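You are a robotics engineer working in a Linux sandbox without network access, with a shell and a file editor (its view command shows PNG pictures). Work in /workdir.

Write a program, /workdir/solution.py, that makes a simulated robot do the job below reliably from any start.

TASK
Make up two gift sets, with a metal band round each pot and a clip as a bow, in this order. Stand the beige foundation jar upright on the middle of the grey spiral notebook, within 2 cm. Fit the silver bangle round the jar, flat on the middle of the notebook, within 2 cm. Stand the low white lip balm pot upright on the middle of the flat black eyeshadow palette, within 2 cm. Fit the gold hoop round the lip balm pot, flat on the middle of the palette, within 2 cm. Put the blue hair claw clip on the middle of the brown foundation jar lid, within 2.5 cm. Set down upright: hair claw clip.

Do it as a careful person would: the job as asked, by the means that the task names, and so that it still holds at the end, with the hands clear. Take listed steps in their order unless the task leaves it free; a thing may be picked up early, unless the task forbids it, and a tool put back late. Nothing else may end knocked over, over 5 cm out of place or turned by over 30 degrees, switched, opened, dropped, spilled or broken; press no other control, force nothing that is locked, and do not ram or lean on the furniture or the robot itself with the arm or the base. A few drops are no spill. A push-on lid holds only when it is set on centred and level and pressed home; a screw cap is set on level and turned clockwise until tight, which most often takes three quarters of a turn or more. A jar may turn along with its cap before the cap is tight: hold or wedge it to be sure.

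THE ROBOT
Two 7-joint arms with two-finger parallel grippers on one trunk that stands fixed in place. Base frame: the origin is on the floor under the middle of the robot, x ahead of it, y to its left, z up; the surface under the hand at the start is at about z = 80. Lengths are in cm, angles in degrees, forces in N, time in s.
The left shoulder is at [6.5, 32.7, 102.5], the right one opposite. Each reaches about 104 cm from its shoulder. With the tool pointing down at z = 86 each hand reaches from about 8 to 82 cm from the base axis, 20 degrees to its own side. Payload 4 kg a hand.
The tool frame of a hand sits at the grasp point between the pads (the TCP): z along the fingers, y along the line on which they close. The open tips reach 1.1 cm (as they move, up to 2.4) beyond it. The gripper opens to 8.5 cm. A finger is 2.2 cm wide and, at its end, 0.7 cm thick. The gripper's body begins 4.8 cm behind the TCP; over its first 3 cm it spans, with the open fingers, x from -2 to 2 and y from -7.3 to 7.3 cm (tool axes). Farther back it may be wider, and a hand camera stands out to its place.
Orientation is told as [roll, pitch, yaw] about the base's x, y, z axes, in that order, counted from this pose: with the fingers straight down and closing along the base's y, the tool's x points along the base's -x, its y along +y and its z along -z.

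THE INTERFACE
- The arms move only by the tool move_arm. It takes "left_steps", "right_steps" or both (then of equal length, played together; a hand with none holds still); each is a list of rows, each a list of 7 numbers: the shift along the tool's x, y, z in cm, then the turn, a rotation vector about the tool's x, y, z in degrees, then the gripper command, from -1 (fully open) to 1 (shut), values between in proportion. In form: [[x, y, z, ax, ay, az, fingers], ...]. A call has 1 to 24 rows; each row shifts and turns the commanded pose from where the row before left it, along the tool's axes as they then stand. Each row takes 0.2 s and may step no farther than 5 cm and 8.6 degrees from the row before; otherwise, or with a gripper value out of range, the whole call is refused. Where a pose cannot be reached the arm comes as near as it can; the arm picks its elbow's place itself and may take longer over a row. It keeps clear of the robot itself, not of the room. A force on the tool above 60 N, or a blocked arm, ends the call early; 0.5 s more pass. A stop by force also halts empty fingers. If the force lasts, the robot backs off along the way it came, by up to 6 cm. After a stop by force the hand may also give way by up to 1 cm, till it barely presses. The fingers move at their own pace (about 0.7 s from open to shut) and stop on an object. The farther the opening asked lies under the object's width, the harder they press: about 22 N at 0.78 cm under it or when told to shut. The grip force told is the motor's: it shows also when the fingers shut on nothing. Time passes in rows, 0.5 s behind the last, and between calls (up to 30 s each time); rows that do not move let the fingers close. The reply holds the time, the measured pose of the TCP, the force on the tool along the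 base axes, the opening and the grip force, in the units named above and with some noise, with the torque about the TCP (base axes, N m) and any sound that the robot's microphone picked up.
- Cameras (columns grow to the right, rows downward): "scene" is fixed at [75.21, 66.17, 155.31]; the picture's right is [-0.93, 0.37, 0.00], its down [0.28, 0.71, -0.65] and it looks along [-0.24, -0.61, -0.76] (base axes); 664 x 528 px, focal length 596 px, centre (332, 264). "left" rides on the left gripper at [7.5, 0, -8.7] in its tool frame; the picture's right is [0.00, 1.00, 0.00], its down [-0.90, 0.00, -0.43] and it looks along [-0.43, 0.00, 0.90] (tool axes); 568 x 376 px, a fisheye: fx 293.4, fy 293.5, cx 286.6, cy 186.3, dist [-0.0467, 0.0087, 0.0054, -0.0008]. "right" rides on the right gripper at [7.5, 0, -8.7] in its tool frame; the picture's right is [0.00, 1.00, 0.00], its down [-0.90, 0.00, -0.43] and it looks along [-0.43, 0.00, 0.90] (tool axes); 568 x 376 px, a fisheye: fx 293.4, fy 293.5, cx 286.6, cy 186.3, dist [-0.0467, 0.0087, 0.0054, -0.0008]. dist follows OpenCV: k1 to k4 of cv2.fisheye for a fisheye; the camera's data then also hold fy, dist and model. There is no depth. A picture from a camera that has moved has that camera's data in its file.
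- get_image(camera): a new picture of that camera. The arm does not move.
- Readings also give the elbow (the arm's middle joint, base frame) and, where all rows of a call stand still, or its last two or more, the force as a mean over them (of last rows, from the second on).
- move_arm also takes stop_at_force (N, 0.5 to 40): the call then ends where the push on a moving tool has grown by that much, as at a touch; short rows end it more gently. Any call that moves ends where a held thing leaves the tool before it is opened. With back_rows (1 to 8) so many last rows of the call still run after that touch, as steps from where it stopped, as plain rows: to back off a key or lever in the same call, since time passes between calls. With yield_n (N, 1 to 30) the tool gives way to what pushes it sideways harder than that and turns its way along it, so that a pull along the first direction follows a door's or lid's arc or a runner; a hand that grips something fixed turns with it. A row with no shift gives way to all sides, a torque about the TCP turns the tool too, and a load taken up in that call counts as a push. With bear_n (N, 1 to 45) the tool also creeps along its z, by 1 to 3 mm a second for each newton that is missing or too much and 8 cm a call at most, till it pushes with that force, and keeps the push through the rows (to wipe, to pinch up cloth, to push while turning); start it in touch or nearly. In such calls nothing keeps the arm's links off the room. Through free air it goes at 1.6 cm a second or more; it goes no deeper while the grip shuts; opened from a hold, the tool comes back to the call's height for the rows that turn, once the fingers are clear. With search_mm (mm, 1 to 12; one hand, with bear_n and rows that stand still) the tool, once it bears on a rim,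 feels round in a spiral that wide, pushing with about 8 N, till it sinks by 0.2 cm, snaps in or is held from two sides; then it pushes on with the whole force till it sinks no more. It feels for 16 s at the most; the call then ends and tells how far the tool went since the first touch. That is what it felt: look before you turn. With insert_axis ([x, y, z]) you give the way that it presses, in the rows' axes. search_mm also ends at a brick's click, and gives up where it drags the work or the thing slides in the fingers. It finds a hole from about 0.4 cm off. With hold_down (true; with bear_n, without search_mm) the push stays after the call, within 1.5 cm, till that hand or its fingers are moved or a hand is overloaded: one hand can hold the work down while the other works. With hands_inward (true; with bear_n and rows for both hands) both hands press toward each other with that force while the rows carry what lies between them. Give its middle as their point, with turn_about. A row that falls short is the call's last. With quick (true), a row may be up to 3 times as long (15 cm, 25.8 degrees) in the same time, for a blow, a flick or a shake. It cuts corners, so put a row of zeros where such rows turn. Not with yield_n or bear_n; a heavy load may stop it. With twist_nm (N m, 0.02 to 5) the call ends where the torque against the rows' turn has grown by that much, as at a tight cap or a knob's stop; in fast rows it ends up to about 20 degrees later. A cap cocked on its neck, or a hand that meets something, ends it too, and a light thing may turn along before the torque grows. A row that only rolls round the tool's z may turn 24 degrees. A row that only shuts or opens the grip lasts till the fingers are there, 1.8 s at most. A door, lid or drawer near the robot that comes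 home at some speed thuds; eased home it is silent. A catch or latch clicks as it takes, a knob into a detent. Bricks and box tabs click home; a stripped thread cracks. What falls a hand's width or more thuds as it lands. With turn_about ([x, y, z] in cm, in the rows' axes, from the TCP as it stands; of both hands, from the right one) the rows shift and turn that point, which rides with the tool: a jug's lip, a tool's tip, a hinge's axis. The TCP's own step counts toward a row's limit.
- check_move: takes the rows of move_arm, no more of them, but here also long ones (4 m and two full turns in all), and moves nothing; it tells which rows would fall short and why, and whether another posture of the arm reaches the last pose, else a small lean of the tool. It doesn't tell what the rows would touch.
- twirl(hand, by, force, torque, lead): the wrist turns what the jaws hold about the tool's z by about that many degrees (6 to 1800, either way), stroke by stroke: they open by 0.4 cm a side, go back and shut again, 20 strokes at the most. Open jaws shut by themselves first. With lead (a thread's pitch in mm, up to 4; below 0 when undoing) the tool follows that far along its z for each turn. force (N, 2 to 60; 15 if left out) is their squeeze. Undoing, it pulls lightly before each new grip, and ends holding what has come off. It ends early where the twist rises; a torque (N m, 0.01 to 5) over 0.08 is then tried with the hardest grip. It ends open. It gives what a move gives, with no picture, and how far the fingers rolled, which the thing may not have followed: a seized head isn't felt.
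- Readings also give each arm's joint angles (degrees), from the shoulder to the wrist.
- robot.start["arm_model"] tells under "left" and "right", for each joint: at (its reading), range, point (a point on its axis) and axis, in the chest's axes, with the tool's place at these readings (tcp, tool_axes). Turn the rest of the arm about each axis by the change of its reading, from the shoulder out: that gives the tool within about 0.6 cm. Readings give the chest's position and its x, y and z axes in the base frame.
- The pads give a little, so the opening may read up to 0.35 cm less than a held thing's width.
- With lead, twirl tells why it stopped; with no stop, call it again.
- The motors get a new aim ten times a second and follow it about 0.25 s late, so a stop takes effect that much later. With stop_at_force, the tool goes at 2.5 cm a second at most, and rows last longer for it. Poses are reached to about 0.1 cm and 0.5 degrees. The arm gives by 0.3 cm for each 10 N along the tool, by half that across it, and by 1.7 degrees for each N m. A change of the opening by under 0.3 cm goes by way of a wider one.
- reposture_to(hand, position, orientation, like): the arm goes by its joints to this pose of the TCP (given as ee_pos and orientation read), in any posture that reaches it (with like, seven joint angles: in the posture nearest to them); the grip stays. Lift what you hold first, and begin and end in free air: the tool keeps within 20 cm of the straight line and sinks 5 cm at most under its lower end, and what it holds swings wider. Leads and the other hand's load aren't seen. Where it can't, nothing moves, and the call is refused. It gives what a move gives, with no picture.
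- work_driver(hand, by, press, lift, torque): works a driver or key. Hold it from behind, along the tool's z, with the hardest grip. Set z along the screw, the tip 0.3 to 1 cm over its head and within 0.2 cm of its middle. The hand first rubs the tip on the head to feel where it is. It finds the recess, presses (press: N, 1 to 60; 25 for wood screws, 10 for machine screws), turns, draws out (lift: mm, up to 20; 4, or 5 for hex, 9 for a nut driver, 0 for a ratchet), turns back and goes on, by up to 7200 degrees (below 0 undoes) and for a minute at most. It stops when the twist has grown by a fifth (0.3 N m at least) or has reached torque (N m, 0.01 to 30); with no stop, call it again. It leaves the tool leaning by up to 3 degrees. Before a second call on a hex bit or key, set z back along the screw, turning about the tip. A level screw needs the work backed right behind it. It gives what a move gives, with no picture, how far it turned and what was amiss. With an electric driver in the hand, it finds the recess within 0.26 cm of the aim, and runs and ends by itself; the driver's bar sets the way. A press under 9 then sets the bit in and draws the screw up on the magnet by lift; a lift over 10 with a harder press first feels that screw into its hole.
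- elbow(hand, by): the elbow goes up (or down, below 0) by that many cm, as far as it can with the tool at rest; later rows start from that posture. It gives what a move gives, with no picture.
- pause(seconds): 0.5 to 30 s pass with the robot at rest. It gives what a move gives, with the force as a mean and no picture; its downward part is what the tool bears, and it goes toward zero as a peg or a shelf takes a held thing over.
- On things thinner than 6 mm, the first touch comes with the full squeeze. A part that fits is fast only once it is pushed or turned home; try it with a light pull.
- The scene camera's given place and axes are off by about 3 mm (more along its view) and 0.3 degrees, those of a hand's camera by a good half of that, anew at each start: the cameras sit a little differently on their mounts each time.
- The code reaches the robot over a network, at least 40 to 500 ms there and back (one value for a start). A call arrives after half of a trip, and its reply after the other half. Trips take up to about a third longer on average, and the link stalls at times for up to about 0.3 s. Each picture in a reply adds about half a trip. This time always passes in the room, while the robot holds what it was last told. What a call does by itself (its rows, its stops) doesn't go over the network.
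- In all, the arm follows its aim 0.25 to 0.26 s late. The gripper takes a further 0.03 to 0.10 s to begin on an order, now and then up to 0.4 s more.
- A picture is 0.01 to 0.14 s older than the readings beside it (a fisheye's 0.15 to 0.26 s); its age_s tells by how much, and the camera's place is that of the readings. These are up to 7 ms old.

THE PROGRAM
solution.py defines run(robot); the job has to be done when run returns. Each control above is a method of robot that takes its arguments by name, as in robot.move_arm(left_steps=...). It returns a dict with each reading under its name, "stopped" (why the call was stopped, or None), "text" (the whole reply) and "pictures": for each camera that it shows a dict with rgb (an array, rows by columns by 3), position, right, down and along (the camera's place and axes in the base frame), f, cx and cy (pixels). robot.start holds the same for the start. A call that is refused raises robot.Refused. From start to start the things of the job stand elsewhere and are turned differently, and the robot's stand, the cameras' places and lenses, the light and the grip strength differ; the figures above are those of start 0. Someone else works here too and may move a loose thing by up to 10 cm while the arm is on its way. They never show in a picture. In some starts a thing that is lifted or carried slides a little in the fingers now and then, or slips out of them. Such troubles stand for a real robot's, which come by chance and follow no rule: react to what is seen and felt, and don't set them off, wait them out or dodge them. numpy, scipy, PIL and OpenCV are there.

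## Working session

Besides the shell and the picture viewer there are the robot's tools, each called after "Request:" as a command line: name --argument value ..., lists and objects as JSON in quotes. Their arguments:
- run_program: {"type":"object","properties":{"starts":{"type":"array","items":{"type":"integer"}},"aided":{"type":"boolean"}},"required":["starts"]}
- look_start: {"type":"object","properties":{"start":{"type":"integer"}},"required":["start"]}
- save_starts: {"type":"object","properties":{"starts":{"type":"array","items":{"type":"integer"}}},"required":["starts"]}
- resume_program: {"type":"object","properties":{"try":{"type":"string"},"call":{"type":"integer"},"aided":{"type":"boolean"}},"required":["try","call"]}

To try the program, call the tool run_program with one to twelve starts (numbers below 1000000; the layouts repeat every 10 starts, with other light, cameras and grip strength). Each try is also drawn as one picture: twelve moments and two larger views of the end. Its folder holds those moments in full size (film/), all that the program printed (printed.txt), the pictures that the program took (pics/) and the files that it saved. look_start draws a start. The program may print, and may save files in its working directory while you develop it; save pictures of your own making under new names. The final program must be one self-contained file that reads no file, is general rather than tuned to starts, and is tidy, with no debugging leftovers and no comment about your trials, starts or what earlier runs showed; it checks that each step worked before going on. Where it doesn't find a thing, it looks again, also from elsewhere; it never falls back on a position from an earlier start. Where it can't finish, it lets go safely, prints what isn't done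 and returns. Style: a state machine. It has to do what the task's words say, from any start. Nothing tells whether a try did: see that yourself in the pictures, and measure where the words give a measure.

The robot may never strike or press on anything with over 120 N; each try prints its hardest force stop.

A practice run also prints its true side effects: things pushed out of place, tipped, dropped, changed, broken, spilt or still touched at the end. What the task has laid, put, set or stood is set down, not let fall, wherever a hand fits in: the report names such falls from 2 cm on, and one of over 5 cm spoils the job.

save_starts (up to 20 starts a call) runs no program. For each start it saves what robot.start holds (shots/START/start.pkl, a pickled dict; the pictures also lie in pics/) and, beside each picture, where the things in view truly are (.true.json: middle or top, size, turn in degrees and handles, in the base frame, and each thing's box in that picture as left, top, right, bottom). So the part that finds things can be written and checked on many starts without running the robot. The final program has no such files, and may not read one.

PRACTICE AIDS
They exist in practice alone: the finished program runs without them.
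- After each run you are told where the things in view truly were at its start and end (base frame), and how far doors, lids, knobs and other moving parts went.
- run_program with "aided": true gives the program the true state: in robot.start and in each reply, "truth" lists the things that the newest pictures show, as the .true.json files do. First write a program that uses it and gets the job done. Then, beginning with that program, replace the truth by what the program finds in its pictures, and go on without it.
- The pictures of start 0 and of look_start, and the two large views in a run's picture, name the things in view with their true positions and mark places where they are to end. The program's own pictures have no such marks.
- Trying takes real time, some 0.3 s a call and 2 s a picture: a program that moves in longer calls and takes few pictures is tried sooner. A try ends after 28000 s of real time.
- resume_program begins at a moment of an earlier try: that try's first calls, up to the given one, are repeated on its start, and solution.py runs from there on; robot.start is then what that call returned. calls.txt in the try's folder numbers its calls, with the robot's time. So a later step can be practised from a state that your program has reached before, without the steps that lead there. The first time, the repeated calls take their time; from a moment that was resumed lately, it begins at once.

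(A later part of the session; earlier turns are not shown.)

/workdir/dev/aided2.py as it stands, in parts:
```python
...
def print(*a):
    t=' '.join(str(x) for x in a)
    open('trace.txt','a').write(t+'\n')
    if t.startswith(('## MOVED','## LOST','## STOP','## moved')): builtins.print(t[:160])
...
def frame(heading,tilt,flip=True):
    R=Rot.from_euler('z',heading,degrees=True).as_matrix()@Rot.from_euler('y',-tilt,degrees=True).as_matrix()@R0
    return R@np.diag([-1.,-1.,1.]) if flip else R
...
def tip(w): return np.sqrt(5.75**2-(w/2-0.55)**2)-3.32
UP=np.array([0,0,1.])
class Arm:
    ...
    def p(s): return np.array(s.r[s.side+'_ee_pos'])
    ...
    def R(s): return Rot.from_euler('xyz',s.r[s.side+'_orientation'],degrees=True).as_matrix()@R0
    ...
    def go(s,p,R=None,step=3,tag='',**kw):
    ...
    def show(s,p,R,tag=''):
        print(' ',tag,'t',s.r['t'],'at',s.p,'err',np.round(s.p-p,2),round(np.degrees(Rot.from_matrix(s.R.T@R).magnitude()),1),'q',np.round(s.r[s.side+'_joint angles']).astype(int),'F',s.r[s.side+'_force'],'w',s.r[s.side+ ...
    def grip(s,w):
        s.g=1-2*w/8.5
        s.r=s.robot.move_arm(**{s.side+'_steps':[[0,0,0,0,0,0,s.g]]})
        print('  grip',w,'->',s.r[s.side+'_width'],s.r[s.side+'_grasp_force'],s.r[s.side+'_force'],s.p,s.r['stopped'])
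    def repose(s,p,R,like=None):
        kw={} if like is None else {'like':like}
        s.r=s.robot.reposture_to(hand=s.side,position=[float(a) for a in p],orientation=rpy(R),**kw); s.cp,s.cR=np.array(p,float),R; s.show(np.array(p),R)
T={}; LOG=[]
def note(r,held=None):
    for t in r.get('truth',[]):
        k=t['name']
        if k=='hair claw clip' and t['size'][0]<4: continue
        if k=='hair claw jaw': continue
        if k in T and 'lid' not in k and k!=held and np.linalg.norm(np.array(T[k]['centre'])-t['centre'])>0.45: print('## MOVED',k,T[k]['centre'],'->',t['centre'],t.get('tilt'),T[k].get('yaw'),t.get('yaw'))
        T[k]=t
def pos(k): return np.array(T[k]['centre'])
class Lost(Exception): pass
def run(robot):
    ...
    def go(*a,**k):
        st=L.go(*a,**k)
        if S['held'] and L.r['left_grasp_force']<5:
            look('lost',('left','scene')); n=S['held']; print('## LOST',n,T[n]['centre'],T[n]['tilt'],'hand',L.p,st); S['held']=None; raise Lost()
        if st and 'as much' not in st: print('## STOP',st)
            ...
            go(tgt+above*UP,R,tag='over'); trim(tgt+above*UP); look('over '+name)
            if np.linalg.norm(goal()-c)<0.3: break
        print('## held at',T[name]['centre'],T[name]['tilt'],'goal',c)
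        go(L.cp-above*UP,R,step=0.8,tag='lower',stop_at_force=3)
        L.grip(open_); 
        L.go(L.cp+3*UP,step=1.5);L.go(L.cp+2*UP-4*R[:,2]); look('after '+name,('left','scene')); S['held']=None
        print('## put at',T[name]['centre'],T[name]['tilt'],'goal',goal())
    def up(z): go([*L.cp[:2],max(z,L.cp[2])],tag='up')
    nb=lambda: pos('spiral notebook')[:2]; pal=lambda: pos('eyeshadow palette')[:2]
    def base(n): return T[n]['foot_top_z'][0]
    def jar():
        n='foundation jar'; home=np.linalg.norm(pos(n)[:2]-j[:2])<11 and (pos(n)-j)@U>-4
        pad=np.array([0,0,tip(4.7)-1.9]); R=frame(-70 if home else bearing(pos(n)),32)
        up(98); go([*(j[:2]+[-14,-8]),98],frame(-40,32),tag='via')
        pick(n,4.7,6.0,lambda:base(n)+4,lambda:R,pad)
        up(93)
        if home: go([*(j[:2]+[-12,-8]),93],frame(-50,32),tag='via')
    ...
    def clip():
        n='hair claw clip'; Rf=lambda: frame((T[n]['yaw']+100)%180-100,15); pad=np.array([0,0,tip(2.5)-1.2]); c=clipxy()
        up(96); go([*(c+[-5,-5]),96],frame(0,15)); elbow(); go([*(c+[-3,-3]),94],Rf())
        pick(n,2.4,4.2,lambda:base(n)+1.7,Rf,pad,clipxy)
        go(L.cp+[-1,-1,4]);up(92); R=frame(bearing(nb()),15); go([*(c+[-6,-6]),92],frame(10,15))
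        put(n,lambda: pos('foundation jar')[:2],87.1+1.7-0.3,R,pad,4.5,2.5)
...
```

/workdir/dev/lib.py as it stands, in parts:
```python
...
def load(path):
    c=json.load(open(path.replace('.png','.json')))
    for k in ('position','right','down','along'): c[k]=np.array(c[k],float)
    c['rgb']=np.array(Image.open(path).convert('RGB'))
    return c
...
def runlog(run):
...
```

View /workdir/v/a.png

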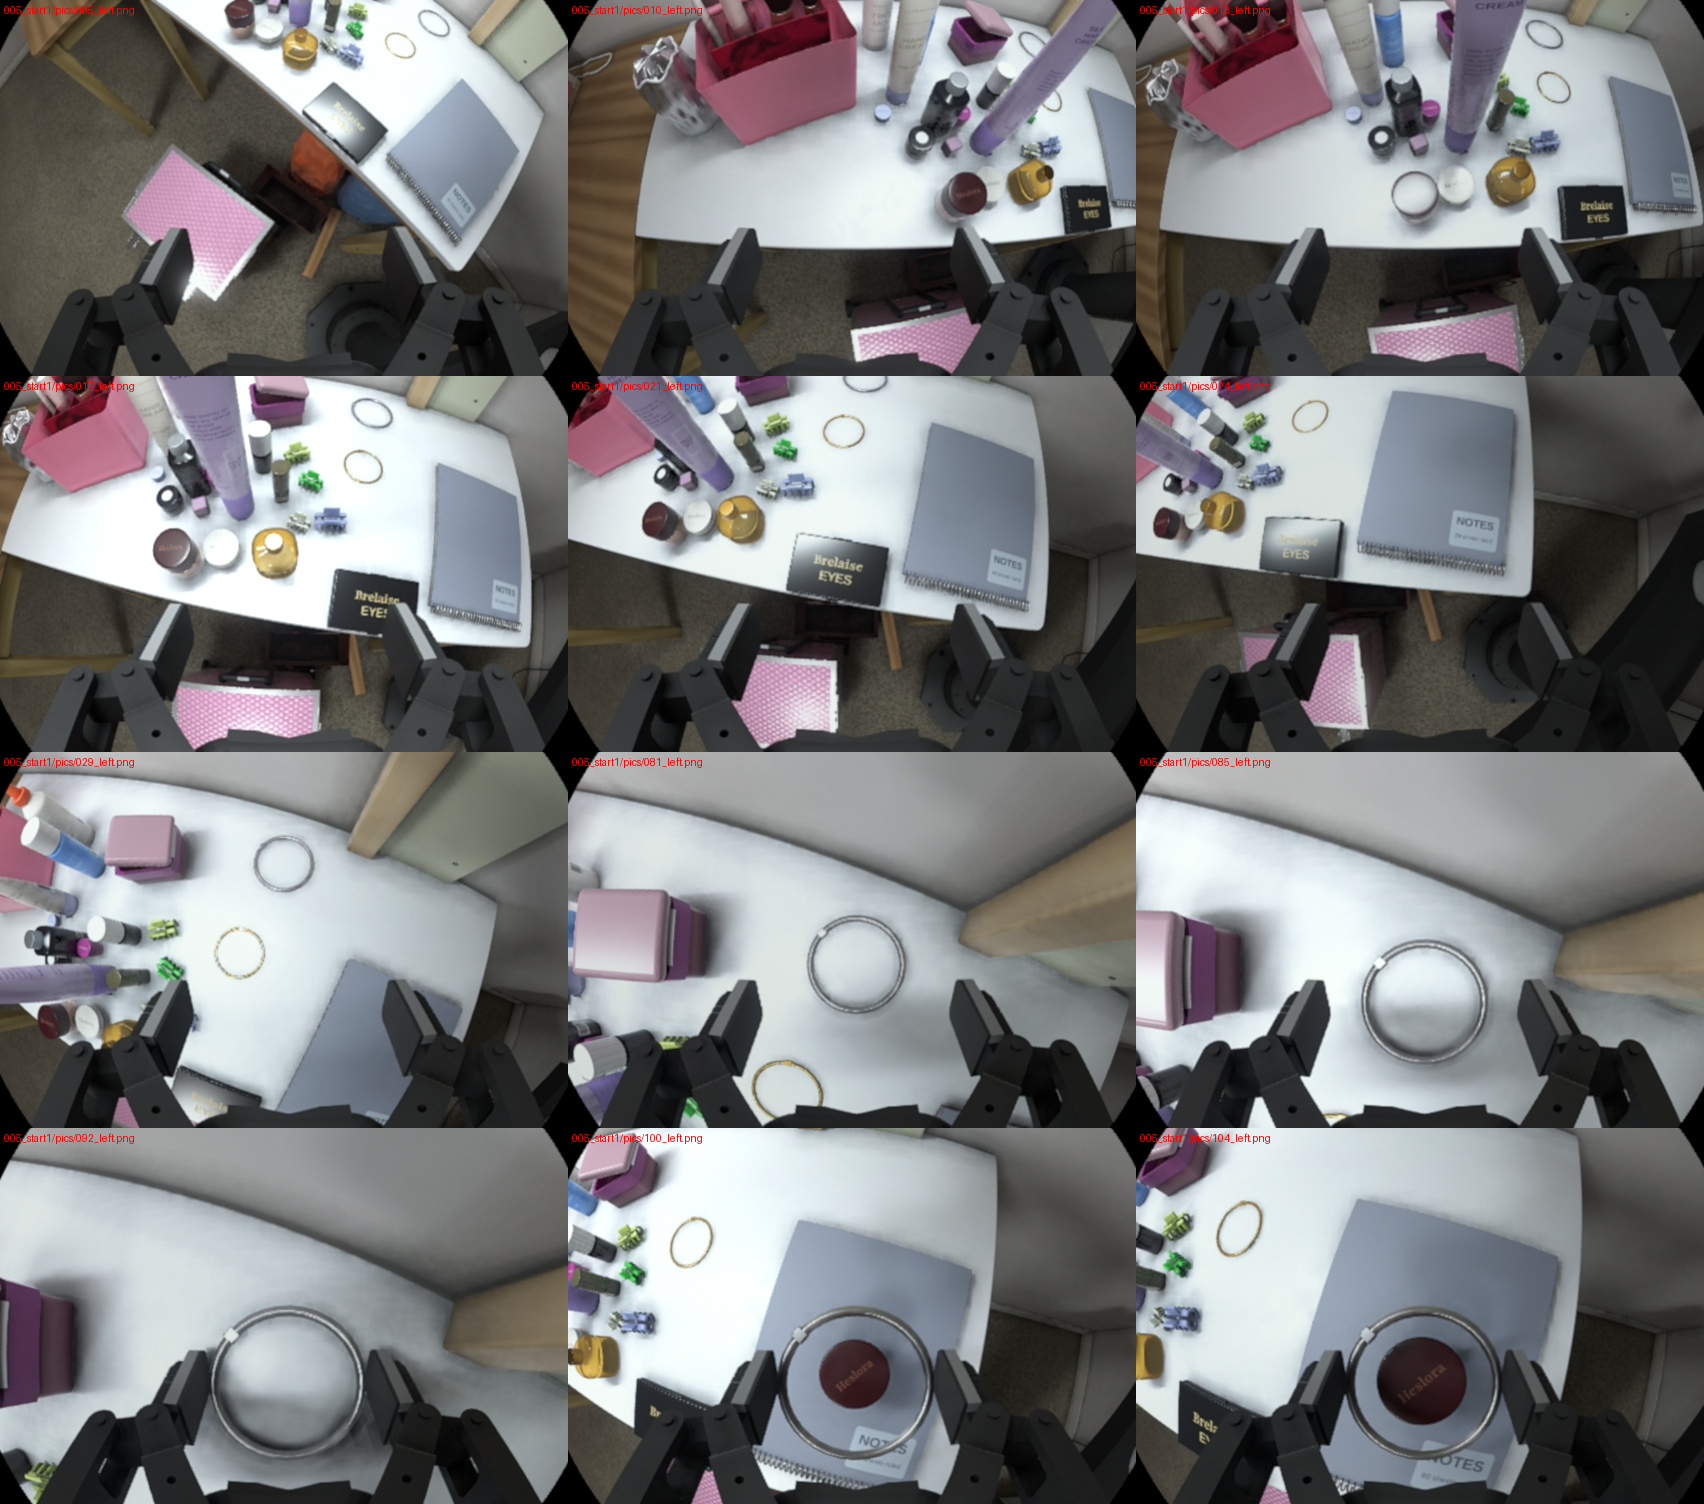

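```bash
cd /workdir; ls runs/006_start8 runs/006_start8/film; for s in 6 8 9; do echo == $s; grep -n "inhand\|LOST\|PICK\|PUT\|MOVED\|put at" runs/006_start$s/trace.txt | cut -c1-170 | sed -n '1,200p' | grep -v "foundation jar\|lip balm\|claw"; done
```

```text
runs/006_start8:
calls.txt
film
film.png
log.json
pics
printed.txt
solution.py
trace.txt

runs/006_start8/film:
00_0s.png
01_23s.png
02_41s.png
03_63s.png
04_85s.png
05_106s.png
06_126s.png
07_151s.png
08_175s.png
09_201s.png
10_228s.png
11_247s.png
== 6
42:## put at [54.2, -8.7, 83.9] 0 goal [54.1 -8.6]
45:## PICK bangle
52:## inhand held bangle [-0.86 -0.02  1.38] tilt 0 w 7.19 z 80.3
54:## inhand lifted bangle [-0.84 -0.04  1.44] tilt 0 w 7.19 z 81.7
56:## inhand lost [-4.03 -0.99  9.39] tilt 0 w 6.38 z 80.2
57:## LOST bangle [64.8, 10.8, 80.2] 0 hand [64.64  9.8  90.42] stopped in row 3 (left hand): the held thing left the tool; the commanded pose is now the measured one
62:## PICK bangle
69:## inhand held bangle [-0.89  0.03  1.33] tilt 0 w 7.2 z 80.3
71:## inhand lifted bangle [-0.91  0.01  1.4 ] tilt 0 w 7.2 z 81.5
73:## PUT bangle
75:## inhand high bangle [-0.88 -0.02  1.4 ] tilt 0 w 7.2 z 92.8
79:## inhand over bangle [-0.9   0.06  1.34] tilt 0 w 7.2 z 89.0
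85:## inhand after bangle [-2.96  0.13 10.49] tilt 0 w 8.49 z 81.3
86:## put at [54.2, -8.7, 81.3] 0 goal [54.2 -8.7]
119:## put at [51.8, 18.7, 82.6] 0 goal [51.8 18.7]
123:## PICK hoop earring
127:## MOVED hoop earring [74.5, 0.6, 80.2] -> [78.8, 5.2, 80.2] 0 141.0 136.0
139:## MOVED trinket box [82.6, 14.7, 82.9] -> [83.9, 15.8, 82.9] 0 157.0 154.0
140:## inhand held hoop earring [1.04 0.21 1.42] tilt 148 w 5.04 z 81.7
142:## inhand lost [-0.14  0.27  3.72] tilt 180 w 4.99 z 80.2
143:## LOST hoop earring [79.7, 3.7, 80.2] 180 hand [78.08  4.49 83.47] None
149:## PICK hoop earring
160:## inhand held hoop earring [-0.88 -0.02  1.89] tilt 180 w 5.85 z 80.2
162:## inhand lifted hoop earring [-0.94  0.    1.94] tilt 180 w 5.85 z 81.5
164:## PUT hoop earring
166:## inhand high hoop earring [-0.91  0.05  1.94] tilt 180 w 5.85 z 89.5
170:## inhand over hoop earring [-0.86 -0.03  1.96] tilt 179 w 5.82 z 85.5
176:## inhand after hoop earring [-3.51 -0.07 10.29] tilt 180 w 7.23 z 81.7
177:## put at [52.0, 18.8, 81.7] 180 goal [51.8 18.7]
210:## put at [54.5, -8.1, 88.7] 0 goal [54.2 -8.7]
== 8
36:## put at [48.5, -1.7, 83.9] 0 goal [48.5 -1.7]
39:## PICK bangle
48:## inhand held bangle [-0.99 -0.01  1.28] tilt 0 w 7.35 z 80.3
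50:## inhand lifted bangle [-0.99 -0.    1.35] tilt 0 w 7.35 z 81.7
52:## PUT bangle
54:## inhand high bangle [-0.97 -0.01  1.29] tilt 0 w 7.35 z 92.9
56:## inhand over bangle [-0.96 -0.05  1.33] tilt 0 w 7.35 z 89.0
62:## inhand after bangle [-3.15 -0.03 10.35] tilt 0 w 8.52 z 81.3
63:## put at [48.4, -1.5, 81.3] 0 goal [48.5 -1.7]
96:## put at [55.6, 18.0, 82.6] 0 goal [55.5 18. ]
100:## PICK hoop earring
111:## inhand held hoop earring [-0.95 -0.01  1.82] tilt 0 w 5.99 z 80.2
113:## inhand lifted hoop earring [-0.92 -0.02  1.83] tilt 0 w 5.99 z 81.7
115:## PUT hoop earring
117:## inhand high hoop earring [-0.94  0.02  1.82] tilt 0 w 5.99 z 89.6
119:## inhand lost [-2.87  0.91  4.87] tilt 36 w 4.97 z 83.4
120:## LOST hoop earring [55.3, 17.2, 83.4] 36 hand [55.41 18.1  89.05] stopped in row 2 (left hand): the held thing left the tool; the commanded pose is now the measured
126:## PICK hoop earring
138:## inhand held hoop earring [-0.11  0.2   0.24] tilt 42 w 4.98 z 83.6
140:## inhand lost [-0.56  0.2   1.38] tilt 26 w 5.02 z 82.9
141:## LOST hoop earring [55.4, 17.0, 82.9] 26 hand [55.47 17.18 84.39] stopped in row 2 (left hand): the held thing left the tool; the commanded pose is now the measured
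144:## MOVED hoop earring [55.4, 17.0, 82.9] -> [55.4, 17.2, 81.7] 0 89.0 88.0
148:## PICK hoop earring
157:## inhand held hoop earring [-0.87  0.01  1.85] tilt 0 w 5.79 z 81.7
159:## inhand lifted hoop earring [-0.9   0.06  1.81] tilt 0 w 5.79 z 83.1
161:## PUT hoop earring
163:## inhand high hoop earring [-0.92  0.02  1.78] tilt 0 w 5.79 z 89.6
165:## inhand lost [-2.22 -0.31  5.48] tilt 0 w 5.06 z 81.7
166:## LOST hoop earring [55.5, 17.3, 81.7] 0 hand [55.41 17.01 87.61] None
203:## put at [48.9, -1.3, 88.7] 0 goal [48.5 -1.7]
== 9
40:## put at [56.9, -10.0, 83.9] 0 goal [56.8 -9.9]
43:## PICK bangle
52:## inhand held bangle [-0.92 -0.04  1.33] tilt 0 w 7.21 z 80.3
54:## inhand lifted bangle [-0.95 -0.03  1.36] tilt 0 w 7.21 z 81.6
56:## PUT bangle
58:## inhand lost [ -5.83 -10.    10.91] tilt 18 w 6.41 z 81.4
59:## LOST bangle [63.7, 1.3, 81.4] 18 hand [58.74 -7.46 93.72] stopped in row 7 (left hand): the held thing left the tool; the commanded pose is now the measured one
64:## PICK bangle
73:## inhand held bangle [-1.05 -0.61  1.34] tilt 18 w 6.49 z 81.4
75:## inhand lost [-1.27 -0.39  2.29] tilt 17 w 6.39 z 81.3
76:## LOST bangle [64.0, 1.6, 81.3] 17 hand [64.08  1.1  83.9 ] None
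81:## PICK bangle
90:## inhand held bangle [-0.97 -0.68  1.48] tilt 16 w 6.54 z 81.3
92:## inhand lost [-1.28 -0.4   2.34] tilt 15 w 6.42 z 81.2
93:## LOST bangle [64.2, 2.0, 81.2] 15 hand [64.28  1.49 83.85] None
130:## put at [55.6, 17.9, 82.6] 0 goal [55.5 18. ]
134:## PICK hoop earring
141:## inhand held hoop earring [-0.79  0.33  2.35] tilt 0 w 5.04 z 80.2
143:## inhand lost [-1.36  0.35  3.04] tilt 0 w 4.98 z 80.2
144:## LOST hoop earring [75.7, -3.0, 80.2] 0 hand [75.46 -2.49 83.5 ] None
149:## PICK hoop earring
158:## inhand held hoop earring [-0.77  1.    2.06] tilt 0 w 5.07 z 80.2
160:## inhand lost [-1.43  0.96  3.21] tilt 0 w 5.04 z 80.2
161:## LOST hoop earring [75.6, -4.0, 80.2] 0 hand [75.62 -2.92 83.68] None
166:## PICK hoop earring
175:## inhand held hoop earring [-1.03  0.09  1.89] tilt 1 w 5.88 z 80.2
177:## inhand lost [-0.96  0.93  2.56] tilt 0 w 4.99 z 80.2
178:## LOST hoop earring [75.5, -5.0, 80.2] 0 hand [75.47 -3.93 82.88] stopped in row 2 (left hand): the held thing left the tool; the commanded pose is now the measured 
211:## put at [57.4, -9.4, 88.7] 0 goal [57.  -9.9]
```

```bash
cd /workdir; cat runs/006_start8/printed.txt | tail -30; head -30 runs/006_start8/calls.txt; python - <<'E'
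import pickle
s=pickle.load(open('shots/0/start.pkl','rb'))
print(s.keys()); print(s['arm_model']['left'])
E
```

```text
## LOST hoop earring [55.3, 17.2, 83.4] 36 hand [55.41 18.1  89.05] stopped in row 2 (left hand): the held thing left the tool; the commanded pose is now the me
## MOVED lip balm pot [55.6, 18.0, 82.6] -> [55.6, 17.3, 82.6] 0 -120.0 -120.0
## LOST hoop earring [55.4, 17.0, 82.9] 26 hand [55.47 17.18 84.39] stopped in row 2 (left hand): the held thing left the tool; the commanded pose is now the me
## MOVED hoop earring [55.4, 17.0, 82.9] -> [55.4, 17.2, 81.7] 0 89.0 88.0
## LOST hoop earring [55.5, 17.3, 81.7] 0 hand [55.41 17.01 87.61] None
1 2.6 s move_arm
2 10.0 s reposture_to
3 11.0 s pause
4 11.1 s get_image
5 11.1 s get_image
6 14.6 s move_arm
7 15.6 s pause
8 15.7 s get_image
9 17.3 s move_arm
10 18.3 s pause
11 18.3 s get_image
12 19.9 s move_arm
13 21.0 s pause
14 21.0 s get_image
15 22.6 s move_arm
16 23.7 s pause
17 23.7 s get_image
18 25.3 s move_arm
19 26.3 s pause
20 26.4 s get_image
21 27.3 s elbow
22 30.0 s move_arm
23 31.1 s pause
24 31.1 s get_image
25 31.9 s move_arm
26 34.3 s move_arm
27 35.4 s move_arm
28 37.2 s move_arm
29 38.4 s pause
30 38.4 s get_image
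dict_keys(['stopped', 'text', 't', 'left_ee_pos', 'left_orientation', 'left_force', 'left_ft_torque', 'left_width', 'left_grasp_force', 'left_joint angles', 'left_elbow', 'right_ee_pos', 'right_orientation', 'right_force', 'right_ft_torque', 'right_width', 'right_grasp_force', 'right_joint angles', 'right_elbow', 'chest position', 'chest axes', 'pictures', 'arm_model'])
{'at': [118.02, -36.72, 80.65, 96.45, 36.19, 90.3, 140.57], 'range': [[-175.0, 175.0], [-126.0, 126.0], [-175.0, 175.0], [2.0, 145.0], [-175.0, 175.0], [-117.0, 117.0], [-175.0, 175.0]], 'point': [[6.0, 33.0, -12.84], [6.47, 32.75, 0.0], [12.95, 43.55, 16.86], [18.53, 54.26, 34.1], [34.32, 40.64, 34.61], [42.5, 33.91, 34.68], [42.51, 33.89, 17.94]], 'axis': [[0.0, 0.0, -1.0], [0.8828, -0.4698, 0.0], [0.2809, 0.5278, 0.8016], [0.515, 0.6219, -0.5899], [0.7732, -0.6341, 0.0065], [0.6342, 0.7732, 0.0006], [0.0014, -0.0003, -1.0]], 'slides': [False, False, False, False, False, False, False], 'tcp': [42.53, 33.89, 3.73], 'tool_axes': [[-1.0, -0.0013, -0.0014], [-0.0013, 1.0, -0.0003], [0.0014, -0.0003, -1.0]]}
```

```bash
cd /workdir; for r in 005_start1 005_start3 006_start5 006_start6 006_start7 006_start8 006_start9 006_start10; do echo == $r; grep "inhand" runs/$r/trace.txt | grep "foundation jar\|lip balm\|claw" | grep "held\|over" | awk '{printf "%s | ", substr($0,11,75)} END {print ""}' | sed 's/foundation //g; s/lip balm //g; s/hair claw //g'; done; sed -n 105,122p runs/006_start8/trace.txt | cut -c1-230
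```

```text
== 005_start1

== 005_start3

== 006_start5
held jar [-0.62 -0.03  1.2 ] tilt 0 w 4.68 z 82.8 | over jar [-0.6   0.03  1.25] tilt 0 w 4.68 z 85.9 | held pot [-0.38 -0.03  1.82] tilt 0 w 4.49 z 81.1 | over pot [-0.42  0.02  1.78] tilt 0 w 4.49 z 84.6 | held clip [ 0.08 -0.67  1.29] tilt 0 w 2.39 z 81.6 | over clip [ 0.06 -0.59  1.21] tilt 1 w 2.39 z 91.0 | 
== 006_start6
held jar [-0.71  0.01  1.26] tilt 0 w 4.68 z 82.8 | over jar [-0.66 -0.05  1.33] tilt 0 w 4.68 z 85.9 | held pot [-0.52  0.    1.7 ] tilt 0 w 4.47 z 81.1 | over pot [-0.41  0.07  1.68] tilt 0 w 4.47 z 84.7 | held clip [ 0.01 -0.67  1.22] tilt 0 w 2.38 z 81.6 | over clip [ 0.02 -0.58  1.17] tilt 1 w 2.38 z 91.0 | 
== 006_start7
held jar [-0.61 -0.02  1.28] tilt 0 w 4.71 z 82.8 | over jar [-0.56  0.02  1.28] tilt 0 w 4.71 z 85.9 | held pot [-0.51 -0.02  1.78] tilt 0 w 4.49 z 81.1 | over pot [-0.49 -0.04  1.78] tilt 0 w 4.49 z 84.6 | held clip [ 0.03 -0.6   1.41] tilt 0 w 2.39 z 81.6 | over clip [-0.05 -0.65  1.43] tilt 0 w 2.39 z 90.7 | 
== 006_start8
held jar [-0.69 -0.    1.26] tilt 0 w 4.68 z 82.8 | over jar [-0.65 -0.01  1.3 ] tilt 0 w 4.68 z 85.9 | held pot [-0.43  0.    1.69] tilt 0 w 4.48 z 81.1 | over pot [-0.39 -0.02  1.67] tilt 0 w 4.48 z 84.7 | held clip [ 0.15 -0.56  1.33] tilt 0 w 2.38 z 81.6 | over clip [ 0.13 -0.57  1.32] tilt 0 w 2.38 z 91.0 | 
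== 006_start9
held jar [-0.63  0.    1.29] tilt 0 w 4.69 z 82.8 | over jar [-0.63 -0.02  1.32] tilt 0 w 4.69 z 85.9 | held pot [-0.37 -0.04  1.7 ] tilt 0 w 4.5 z 81.1 | over pot [-0.35 -0.04  1.73] tilt 0 w 4.5 z 84.7 | held clip [-0.12 -0.68  1.35] tilt 0 w 2.4 z 81.6 | over clip [-0.17 -0.6   1.44] tilt 2 w 2.4 z 90.8 | 
== 006_start10
held jar [-0.68  0.03  1.28] tilt 0 w 4.68 z 82.8 | over jar [-0.69 -0.01  1.25] tilt 0 w 4.68 z 85.9 | held pot [-0.42 -0.02  1.75] tilt 0 w 4.49 z 81.1 | over pot [-0.38  0.03  1.76] tilt 0 w 4.49 z 84.6 | held clip [-0.09 -0.64  1.29] tilt 0 w 2.38 z 81.6 | over clip [-0.02 -0.62  1.34] tilt 0 w 2.38 z 90.8 | 
  trim t 140.3 at [77.21 -0.67 82.84] err [-0.18  0.08 -0.19] 0.3 q [ 31  58  14  64 -23  28  16] F [0.5, 0.8, -0.2] w 7.24 0.1  []
## trim [-0.23  0.02 -0.11] -> [ 0.04  0.07 -0.09]
  trim t 141.1 at [77.14 -0.75 83.02] err [-0.21  0.07 -0.1 ] 0.3 q [ 31  57  14  64 -23  29  16] F [0.1, 0.8, -0.5] w 7.24 0.0  []
## trim [ 0.04  0.07 -0.09] -> [-0.03 -0.01  0.09]
  down t 142.0 at [77.13 -0.74 82.2 ] err [-0.22  0.08 -0.12] 0.3 q [ 31  58  13  64 -23  28  16] F [0.3, -0.1, -0.5] w 7.24 0.1  []
  grip 5.0 -> 5.99 33.2 [0.7, 0.2, 0.8] [77.15 -0.74 82.25] None
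## inhand held hoop earring [-0.95 -0.01  1.82] tilt 0 w 5.99 z 80.2
  lift t 145.3 at [77.24 -0.73 83.73] err [-0.11  0.09 -0.09] 0.2 q [ 32  57  14  64 -23  30  15] F [-1.4, 0.5, -0.3] w 5.99 33.6  []
## inhand lifted hoop earring [-0.92 -0.02  1.83] tilt 0 w 5.99 z 81.7
  up t 147.4 at [77.23 -0.74 86.96] err [-0.12  0.08 -0.14] 0.2 q [ 32  55  15  62 -22  34  13] F [-0.5, 0.5, 0.1] w 5.99 33.3  []
## PUT hoop earring
  high t 150.0 at [55.28 18.08 91.67] err [-0.18  0.04  0.04] 0.2 q [ 24  20   9 120 -22   9  21] F [-1.0, 0.5, -0.6] w 5.99 32.7  []
## inhand high hoop earring [-0.94  0.02  1.82] tilt 0 w 5.99 z 89.6
  over t 152.3 at [55.42 18.17 88.97] err [-0.04  0.13  1.34] 0.2 q [ 19  24   3 121 -23   3  23] F [0.2, 0.5, -0.7] w 4.97 0.0 stopped in row 2 (left hand): the held thing left the tool; the commanded pose is now the measured one
## inhand lost [-2.87  0.91  4.87] tilt 36 w 4.97 z 83.4
## LOST hoop earring [55.3, 17.2, 83.4] 36 hand [55.41 18.1  89.05] stopped in row 2 (left hand): the held thing left the tool; the commanded pose is now the measured one
  grip 8.5 -> 8.52 0.0 [0.2, 0.3, 0.7] [55.41 18.1  89.05] None
   t 156.1 at [ 55.39  18.12 100.03] err [-0.03 -0.05  0.03] 0.1 q [ 34  12  21 112 -12  25  12] F [0.3, 0.5, -0.4] w 8.52 0.0  []grep: runs/005_start1/trace.txt: No such file or directory
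grep: runs/005_start3/trace.txt: No such file or directory
```

```bash
cd /workdir; python - <<'E'
import sys; sys.path.insert(0,'dev')
from lib import *
for r in ['004_start0','005_start1','005_start2','005_start3','005_start4']:
    L=runlog(r); out={}
    for e in L:
        tg=e['tag'].split(' ',1)
        if tg[0] in('held','lifted','high','over') and e['cam']=='left':
            n=tg[1]; t=e['truth'][n]; R=np.array(e['R'])
            out.setdefault(n,[]).append((tg[0],np.round(R.T@(np.array(t['centre'])-e['p']),2).tolist(),e['w']))
    print(r)
    for n,v in out.items(): print('  ',n,v)
E
```

```text
004_start0
   foundation jar [('held', [-0.68, 0.0, 1.31], 4.67), ('lifted', [-0.65, -0.06, 1.34], 4.67), ('over', [-0.61, 0.0, 1.31], 4.67)]
   bangle [('held', [-0.87, -0.01, 1.38], 7.26), ('lifted', [-0.88, -0.0, 1.37], 7.26), ('over', [-0.91, 0.06, 1.42], 7.26)]
   lip balm pot [('held', [-0.28, 0.02, 1.48], 4.44), ('lifted', [-0.21, -0.0, 1.54], 4.44), ('over', [-0.21, 0.04, 1.46], 4.44)]
   hoop earring [('held', [0.01, 8.38, 2.37], 5.0), ('lifted', [-0.46, 8.15, 3.53], 5.0), ('over', [16.55, 15.2, 16.1], 5.0)]
   hair claw clip [('held', [0.04, -0.59, 1.11], 2.41), ('lifted', [0.08, -0.61, 1.16], 2.41), ('over', [0.05, -0.58, 1.12], 2.41)]
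005_start1
   foundation jar [('held', [-0.53, 0.07, 1.32], 4.69), ('lifted', [-0.47, 0.0, 1.27], 4.69), ('high', [-0.46, 0.02, 1.33], 4.69), ('over', [-0.57, -0.04, 1.28], 4.69)]
   bangle [('held', [-0.87, 0.05, 1.38], 7.26), ('lifted', [-0.89, -0.0, 1.48], 7.26), ('high', [-0.89, 0.0, 1.38], 7.26), ('over', [-0.84, -0.03, 1.39], 7.26)]
   lip balm pot [('held', [-0.53, -0.07, 1.78], 4.47), ('lifted', [-0.56, -0.06, 1.78], 4.47), ('high', [-0.56, -0.03, 1.79], 4.47), ('over', [-0.48, 0.0, 1.78], 4.47)]
   hoop earring [('held', [-0.9, -0.05, 1.84], 5.83), ('lifted', [-0.82, 0.04, 1.86], 5.83), ('high', [-0.91, 0.01, 1.82], 5.83), ('over', [-0.93, 0.0, 1.82], 5.83)]
   hair claw clip [('held', [-0.1, -0.65, 1.19], 2.38), ('lifted', [-0.12, -0.6, 1.18], 2.38), ('high', [-0.15, -0.64, 1.24], 2.38), ('over', [-0.07, -0.63, 1.19], 2.38)]
005_start2
   foundation jar [('held', [-0.72, 0.02, 1.33], 4.65), ('lifted', [-0.74, -0.03, 1.34], 4.65), ('high', [-0.72, -0.02, 1.39], 4.65), ('over', [-0.68, 0.02, 1.33], 4.65)]
   bangle [('held', [-0.97, -0.03, 1.24], 7.44), ('lifted', [-0.96, -0.03, 1.34], 7.44), ('high', [-0.93, 0.04, 1.24], 7.44), ('over', [-0.95, 0.0, 1.31], 7.44)]
   lip balm pot [('held', [-0.51, 0.05, 1.66], 4.49), ('lifted', [-0.51, -0.02, 1.59], 4.49), ('high', [-0.54, 0.0, 1.57], 4.49), ('over', [-0.58, 0.03, 1.54], 4.49)]
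   hoop earring [('held', [-0.86, -0.02, 1.87], 5.81), ('lifted', [-0.89, 0.06, 1.89], 5.81), ('high', [-0.88, 0.05, 1.89], 5.81), ('over', [-0.89, -0.03, 1.96], 5.81)]
   hair claw clip [('held', [0.02, -0.6, 1.32], 2.4), ('lifted', [0.01, -0.58, 1.3], 2.4), ('high', [-0.03, -0.66, 1.3], 2.4), ('over', [0.01, -0.59, 1.38], 2.4)]
005_start3
   foundation jar [('held', [-0.55, 0.02, 1.28], 4.66), ('lifted', [-0.54, 0.01, 1.29], 4.66), ('high', [-0.52, -0.02, 1.28], 4.66), ('over', [-0.54, 0.02, 1.28], 4.66)]
   bangle [('held', [-0.8, -0.01, 1.4], 7.17), ('lifted', [-0.86, 0.01, 1.43], 7.17), ('high', [-0.86, -0.0, 1.37], 7.17), ('over', [-0.85, 0.03, 1.45], 7.17)]
   lip balm pot [('held', [-0.47, 0.02, 1.62], 4.48), ('lifted', [-0.42, 0.03, 1.59], 4.48), ('high', [-0.47, -0.04, 1.61], 4.48), ('over', [-0.41, -0.02, 1.62], 4.48)]
   hoop earring [('held', [-0.87, -0.04, 1.88], 5.83), ('lifted', [-0.91, 0.0, 1.92], 5.83), ('high', [-0.91, -0.0, 1.83], 5.83), ('over', [-0.93, 0.06, 1.93], 5.83)]
   hair claw clip [('held', [-0.03, -0.59, 1.42], 2.41), ('lifted', [-0.05, -0.56, 1.41], 2.41), ('high', [-0.11, -0.63, 1.41], 2.41), ('over', [-0.05, -0.56, 1.38], 2.41)]
005_start4
   foundation jar [('held', [-0.69, -0.04, 1.23], 4.68), ('lifted', [-0.76, -0.03, 1.19], 4.68), ('high', [-0.71, 0.01, 1.24], 4.68), ('over', [-0.75, -0.03, 1.23], 4.68)]
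   bangle [('held', [-1.32, 0.25, 1.91], 6.6), ('held', [-1.59, -0.19, 2.28], 6.5), ('held', [-1.47, -0.37, 2.2], 6.49)]
   lip balm pot [('held', [-0.47, -0.05, 1.57], 4.49), ('lifted', [-0.45, -0.01, 1.6], 4.49), ('high', [-0.41, -0.02, 1.58], 4.49), ('over', [-0.47, -0.01, 1.6], 4.49)]
   hoop earring [('held', [-0.97, -0.01, 1.8], 5.88), ('lifted', [-0.96, 0.01, 1.85], 5.88), ('high', [-0.97, -0.07, 1.81], 5.88), ('over', [-0.97, -0.06, 1.86], 5.88), ('held', [-1.05, 0.02, 1.78], 5.86), ('lifted', [-1.05, -0.03, 1.82], 5.86), ('high', [-1.02, -0.02, 1.82], 5.86), ('over', [-1.08, -0.04, 1.78], 5.86)]
   hair claw clip [('held', [0.04, -0.66, 1.21], 2.39), ('lifted', [0.05, -0.63, 1.22], 2.39), ('high', [0.03, -0.66, 1.2], 2.39), ('over', [0.03, -0.61, 1.17], 2.39)]
```

```bash
cd /workdir; sed -n '1,/^def pos/p' dev/aided2.py > dev/head.py; cat > dev/exp1_body.py <<'E'
SH=np.array([6.5,32.7,102.5])
def run(robot):
    L,Rr=Arm(robot,'left'),Arm(robot,'right')
    note(robot.start); S={'held':None}
    def look(tag,cams=('left',)):
        for c in cams:
            r=robot.get_image(camera=c); note(r,S['held'])
            LOG.append(dict(tag=tag,cam=c,seen=r['truth'],truth=dict(T),p=L.p.tolist(),R=L.R.tolist(),w=L.w))
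        json.dump(LOG,open('log.json','w'))
    def elbow():
        q=L.r['left_joint angles']
        if abs(q[2])>15:
            try: L.r=robot.elbow(hand='left',by=30); L.show(L.cp,L.cR,'elbow')
            except robot.Refused as e: print('refused',e)
    def trim(p,n=2):
        for k in range(n):
            e=L.p-p
            if np.linalg.norm(e)<0.1: break
            L.go(L.cp-e,tag='trim')
    def bearing(p): return np.degrees(np.arctan2(p[1]-SH[1],p[0]-SH[0]))
    def mintilt(c):
        for t in range(0,40,2):
            R=frame(bearing(c),t)
            if np.linalg.norm(np.array([*c[:2],84])-32.8*R[:,2]-SH)<71.5: return t
    Rr.go([28,-28,108])
    L.repose([42,30,108],frame(0,35),[0,10,0,90,0,60,0])
    L.go([55,5,103],frame(-30,35)); elbow(); look('survey',('left','scene'))
    for name,D in (('bangle',7.4),('hoop earring',6.0)):
        for tl,under in ((0,1.0),(0,3.0),(12,1.0)):
            c=pos(name); t=max(tl,mintilt(c)); op=min(8.5,D+1.2); L.grip(op)
            L.go([*L.cp[:2],max(L.cp[2],95)])
            xo=-1.1+float(np.clip(0.07/np.tan(np.radians(t+0.01)),0.2,1.1))
            for k in range(3):
                c=pos(name); R=frame(bearing(c),t)
                low=np.array([*c[:2],80.0])-R@np.array([xo,0,tip(D)]); low[2]=80+tip(op)*np.cos(np.radians(t))+1.1*np.sin(np.radians(t))
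                L.go(low-8*R[:,2],R,tag='hover'); L.go(low+1.5*UP,tag='pre',step=2); trim(low+1.5*UP); look('pre '+name)
                if np.linalg.norm(pos(name)-c)<0.3: break
                L.go(L.cp+9*UP)
            L.go(L.cp-2.0*UP,step=0.5,tag='touch',stop_at_force=3); zt=L.p[2]-low[2]; f0=L.r['left_force'][2]
            L.grip(D-under); f1=L.r['left_force'][2]; z1=L.p[2]-low[2]; S['held']=name
            start=L.cp.copy()
            L.go(L.cp+1.5*UP,step=0.75,tag='lift'); look('lifted '+name)
            ih=np.round(L.R.T@(pos(name)-L.p)-[0,0,tip(D)],2); w=L.w; gf=L.r['left_grasp_force']
            ok=gf>5; n=0
            nb=pos('spiral notebook')
            if ok:
                for q,Rq in (([*L.cp[:2]-1,90],R),([*nb[:2],92],frame(bearing(nb),t)),([*nb[:2],85],None),([*nb[:2],92],None),([*start[:2]-1,90],R),(start+UP,R)):
                    L.go(q,Rq,tag='carry'); n+=1
                    if L.r['left_grasp_force']<5: ok=False; break
                    if n==3: L.r=robot.pause(seconds=4)
            builtins.print(name[:4],'d',round(np.linalg.norm(c[:2]-SH[:2])),'t',t,'u',under,'zt %.2f z1 %.2f F %.0f %.0f'%(zt,z1,f0,f1),'w',w,round(gf),ih.tolist(),'OK' if ok else 'LOST %d'%n)
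            if ok:
                L.go(L.cp-1.2*UP,step=0.5,stop_at_force=3); L.go(L.cp+0.15*UP); L.grip(op); L.go(L.cp-5*R[:,2]); S['held']=None; look('after')
            else:
                S['held']=None; L.go([55,5,103],frame(-30,35)); look('relook',('left','scene'))
                if T[name]['tilt'] not in (0,180) or abs(T[name]['centre'][2]-80.2)>0.2: break
    L.go([*L.cp[:2],100]); L.go([42,30,108],frame(0,15))
E
cat dev/head.py dev/exp1_body.py > solution.py; python -c "import ast;ast.parse(open('solution.py').read())"
```

```text
(no output)
```

Request:
run_program --starts '[8,9]' --aided true

```text
start 8: the program ran to its end; ended at 112 s after 98 calls; force stops 0; side effects: hoop is still touched; picture: runs/007_start8/film.png
truly, at the start (base frame, cm): foundation jar middle [73.5, 33.9, 82.8], turned -120.0 degrees; spiral notebook middle [48.5, -1.7, 80.7], turned -135.0 degrees; bangle middle [69.7, -7.1, 80.2], turned -26.0 degrees; lip balm pot middle [71.6, 29.3, 81.1], turned -125.0 degrees; eyeshadow palette middle [55.5, 18.0, 80.4], turned -135.0 degrees; hoop earring middle [77.3, -0.8, 80.2], turned -175.0 degrees; hair claw clip middle [66.5, 16.6, 81.6], turned -125.0 degrees; foundation jar lid middle [73.5, 33.9, 84.7], turned -120.0 degrees; notebook cover middle [49.2, -1.8, 81.0], turned to -0.0 degrees (shut 0.0, open 180.0); eyeshadow palette lid middle [55.5, 18.1, 81.3], turned to -0.0 degrees (shut 0.0, open 120.0); perfume bottle cap middle [67.2, 24.4, 85.9], turned -120.0 degrees; perfume bottle middle [67.2, 24.4, 83.1], turned -120.0 degrees; hair cream tube middle [75.7, 24.4, 96.7], turned -117.0 degrees; lip balm pot lid middle [71.6, 29.3, 82.1], turned -125.0 degrees; hair claw clip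 middle [68.9, 20.1, 81.2], turned -147.0 degrees; hair claw jaw middle [67.6, 15.9, 81.4], turned to -0.0 degrees (shut 0.0, open 50.0)
truly, at the end (base frame, cm): foundation jar middle [73.5, 33.9, 82.8], turned -120.0 degrees; spiral notebook middle [48.5, -1.7, 80.7], turned -135.0 degrees; bangle middle [70.1, -6.8, 80.2], turned -26.0 degrees; lip balm pot middle [71.6, 29.3, 81.1], turned -125.0 degrees; eyeshadow palette middle [55.5, 18.0, 80.4], turned -135.0 degrees; hoop earring middle [41.0, 29.9, 105.6], turned -163.0 degrees; hair claw clip middle [66.5, 16.6, 81.6], turned -125.0 degrees; foundation jar lid middle [73.5, 33.9, 84.7], turned -120.0 degrees; eyeshadow palette lid middle [55.5, 18.1, 81.3], turned to -0.0 degrees (shut 0.0, open 120.0); perfume bottle cap middle [67.2, 24.4, 85.9], turned -120.0 degrees; perfume bottle middle [67.2, 24.4, 83.1], turned -120.0 degrees; hair cream tube middle [75.7, 24.4, 96.7], turned -117.0 degrees; lip balm pot lid middle [71.6, 29.3, 82.1], turned -125.0 degrees; hair claw clip middle [68.9, 20.1, 81.2], turned -147.0 degrees; hair claw jaw middle [67.6, 15.9, 81.4], turned to -0.0 degrees (shut 0.0, open 50.0); hair claw jaw middle [69.4, 19.2, 80.9], turned to -0.0 degrees (shut 0.0, open 50.0)
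truly, parts that move: notebook cover turns from 0 (shut) to 180 (open) degrees: -0 at the start, -0 to -0 on the way, -0 at the end; eyeshadow palette lid turns from 0 (shut) to 120 (open) degrees: -0 at the start, -0 to -0 on the way, -0 at the end; hair claw jaw turns from 0 (shut) to 50 (open) degrees: -0 at the start, -0 to -0 on the way, -0 at the end; hair claw jaw turns from 0 (shut) to 50 (open) degrees: -0 at the start, -0 to -0 on the way, -0 at the end; hair claw jaw turns from 0 (shut) to 50 (open) degrees: -0 at the start, -0 to -0 on the way, -0 at the end; hair claw jaw turns from 0 (shut) to 50 (open) degrees: -0 at the start, -0 to -0 on the way, -0 at the end; hair claw jaw turns from 0 (shut) to 50 (open) degrees: -0 at the start, -0 to -0 on the way, -0 at the end; trinket box lid turns from 0 (shut) to 110 (open) degrees: 21.8 at the start, 21.8 to 21.8 on the way, 21.8 at the end
bang d 75 t 10 u 1.0 zt 1.03 z1 1.22 F -1 1 w 6.46 0 [-1.3, -0.03, 2.12] LOST 0
bang d 75 t 10 u 3.0 zt 0.97 z1 1.55 F 1 7 w 4.46 0 [-0.56, -0.44, 1.95] LOST 0
bang d 75 t 12 u 1.0 zt 1.51 z1 1.54 F 2 1 w 6.46 0 [-1.07, 0.03, 2.03] LOST 0
hoop d 78 t 16 u 1.0 zt 0.00 z1 0.34 F 1 5 w 5.03 0 [-0.55, -0.45, 0.47] LOST 0
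hoop d 78 t 16 u 3.0 zt -0.03 z1 0.34 F 1 5 w 6.0 37 [-0.82, 0.0, -0.08] OK
## MOVED hoop earring [77.5, -0.6, 81.4] -> [77.5, -0.4, 80.2] 0 -176.0 -176.0
hoop d 78 t 16 u 1.0 zt 0.01 z1 0.35 F 1 4 w 6.01 0 [-0.98, 0.02, -0.12] LOST 0
## MOVED hoop earring [77.3, -0.3, 81.2] -> [54.8, 5.1, 100.9] 19 -176.0 168.0

start 9: the program ran to its end; ended at 139 s after 87 calls; force stops 0; side effects: hoop was dropped, not set down; picture: runs/007_start9/film.png
truly, at the start (base frame, cm): foundation jar middle [73.5, 33.9, 82.8], turned -120.0 degrees; spiral notebook middle [56.8, -9.9, 80.7], turned 131.0 degrees; bangle middle [66.7, 5.4, 80.2], turned 53.0 degrees; lip balm pot middle [71.6, 29.3, 81.1], turned -125.0 degrees; eyeshadow palette middle [55.5, 18.0, 80.4], turned -135.0 degrees; hoop earring middle [75.6, -2.6, 80.2], turned 5.0 degrees; hair claw clip middle [66.6, 16.6, 81.6], turned -125.0 degrees; foundation jar lid middle [73.5, 33.9, 84.7], turned -120.0 degrees; eyeshadow palette lid middle [55.5, 18.0, 81.3], turned to -0.0 degrees (shut 0.0, open 120.0); perfume bottle cap middle [67.2, 24.4, 85.9], turned -120.0 degrees; notebook cover middle [56.6, -10.6, 81.0], turned to -0.0 degrees (shut 0.0, open 180.0); perfume bottle middle [67.2, 24.4, 83.1], turned -120.0 degrees; hair cream tube middle [75.7, 24.4, 96.7], turned -117.0 degrees; lip balm pot lid middle [71.6, 29.3, 82.1], turned -125.0 degrees; hair claw clip middle [68.9, 20.0, 81.2], turned -147.0 degrees; hair claw jaw middle [67.6, 15.8, 81.4], turned to -0.0 degrees (shut 0.0, open 50.0)
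truly, at the end (base frame, cm): foundation jar middle [73.5, 33.9, 82.8], turned -120.0 degrees; spiral notebook middle [56.8, -9.9, 80.7], turned 131.0 degrees; bangle middle [74.6, 8.1, 80.2], turned 55.0 degrees; lip balm pot middle [71.6, 29.3, 81.1], turned -125.0 degrees; eyeshadow palette middle [55.5, 18.0, 80.4], turned -135.0 degrees; hoop earring middle [65.7, -6.5, 81.4], turned 32.0 degrees; hair claw clip middle [66.6, 16.6, 81.6], turned -125.0 degrees; foundation jar lid middle [73.5, 33.9, 84.7], turned -120.0 degrees; eyeshadow palette lid middle [55.5, 18.0, 81.3], turned to -0.0 degrees (shut 0.0, open 120.0); perfume bottle cap middle [67.2, 24.4, 85.9], turned -120.0 degrees; perfume bottle middle [67.2, 24.4, 83.1], turned -120.0 degrees; hair cream tube middle [75.7, 24.4, 96.7], turned -117.0 degrees; lip balm pot lid middle [71.6, 29.3, 82.1], turned -125.0 degrees; hair claw clip middle [68.9, 20.0, 81.2], turned -147.0 degrees; hair claw jaw middle [67.6, 15.8, 81.4], turned to -0.0 degrees (shut 0.0, open 50.0); hair claw jaw middle [69.4, 19.1, 80.9], turned to -0.0 degrees (shut 0.0, open 50.0)
truly, parts that move: eyeshadow palette lid turns from 0 (shut) to 120 (open) degrees: -0 at the start, -0 to -0 on the way, -0 at the end; notebook cover turns from 0 (shut) to 180 (open) degrees: -0 at the start, -0 to -0 on the way, -0 at the end; hair claw jaw turns from 0 (shut) to 50 (open) degrees: -0 at the start, -0 to -0 on the way, -0 at the end; hair claw jaw turns from 0 (shut) to 50 (open) degrees: -0 at the start, -0 to -0 on the way, -0 at the end; hair claw jaw turns from 0 (shut) to 50 (open) degrees: -0 at the start, -0 to -0 on the way, -0 at the end; hair claw jaw turns from 0 (shut) to 50 (open) degrees: -0 at the start, -0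 to -0 on the way, -0 at the end; hair claw jaw turns from 0 (shut) to 50 (open) degrees: -0 at the start, -0 to -0 on the way, -0 at the end; hair claw jaw turns from 0 (shut) to 50 (open) degrees: -0 at the start, -0 to -0 on the way, -0 at the end
## MOVED bangle [66.7, 5.4, 80.2] -> [74.5, 8.0, 80.2] 0 53.0 57.0
bang d 72 t 0 u 1.0 zt 1.75 z1 1.55 F 3 -0 w 6.41 0 [0.1, -0.06, 2.42] LOST 0
bang d 72 t 4 u 3.0 zt 0.02 z1 0.51 F 1 6 w 7.18 35 [-0.1, -0.05, -0.09] OK
## MOVED bangle [74.5, 8.1, 81.2] -> [74.5, 8.1, 80.2] 0 56.0 55.0
bang d 72 t 12 u 1.0 zt -0.01 z1 0.50 F 0 6 w 7.21 35 [-0.81, -0.0, -0.08] OK
## MOVED bangle [74.5, 8.1, 81.2] -> [74.6, 8.1, 80.2] 0 55.0 55.0
hoop d 78 t 14 u 1.0 zt 0.01 z1 0.38 F 1 4 w 6.0 32 [-0.8, 0.03, -0.05] LOST 2
## MOVED hoop earring [75.5, -2.6, 81.3] -> [65.7, -6.5, 81.4] 4 5.0 32.0
```

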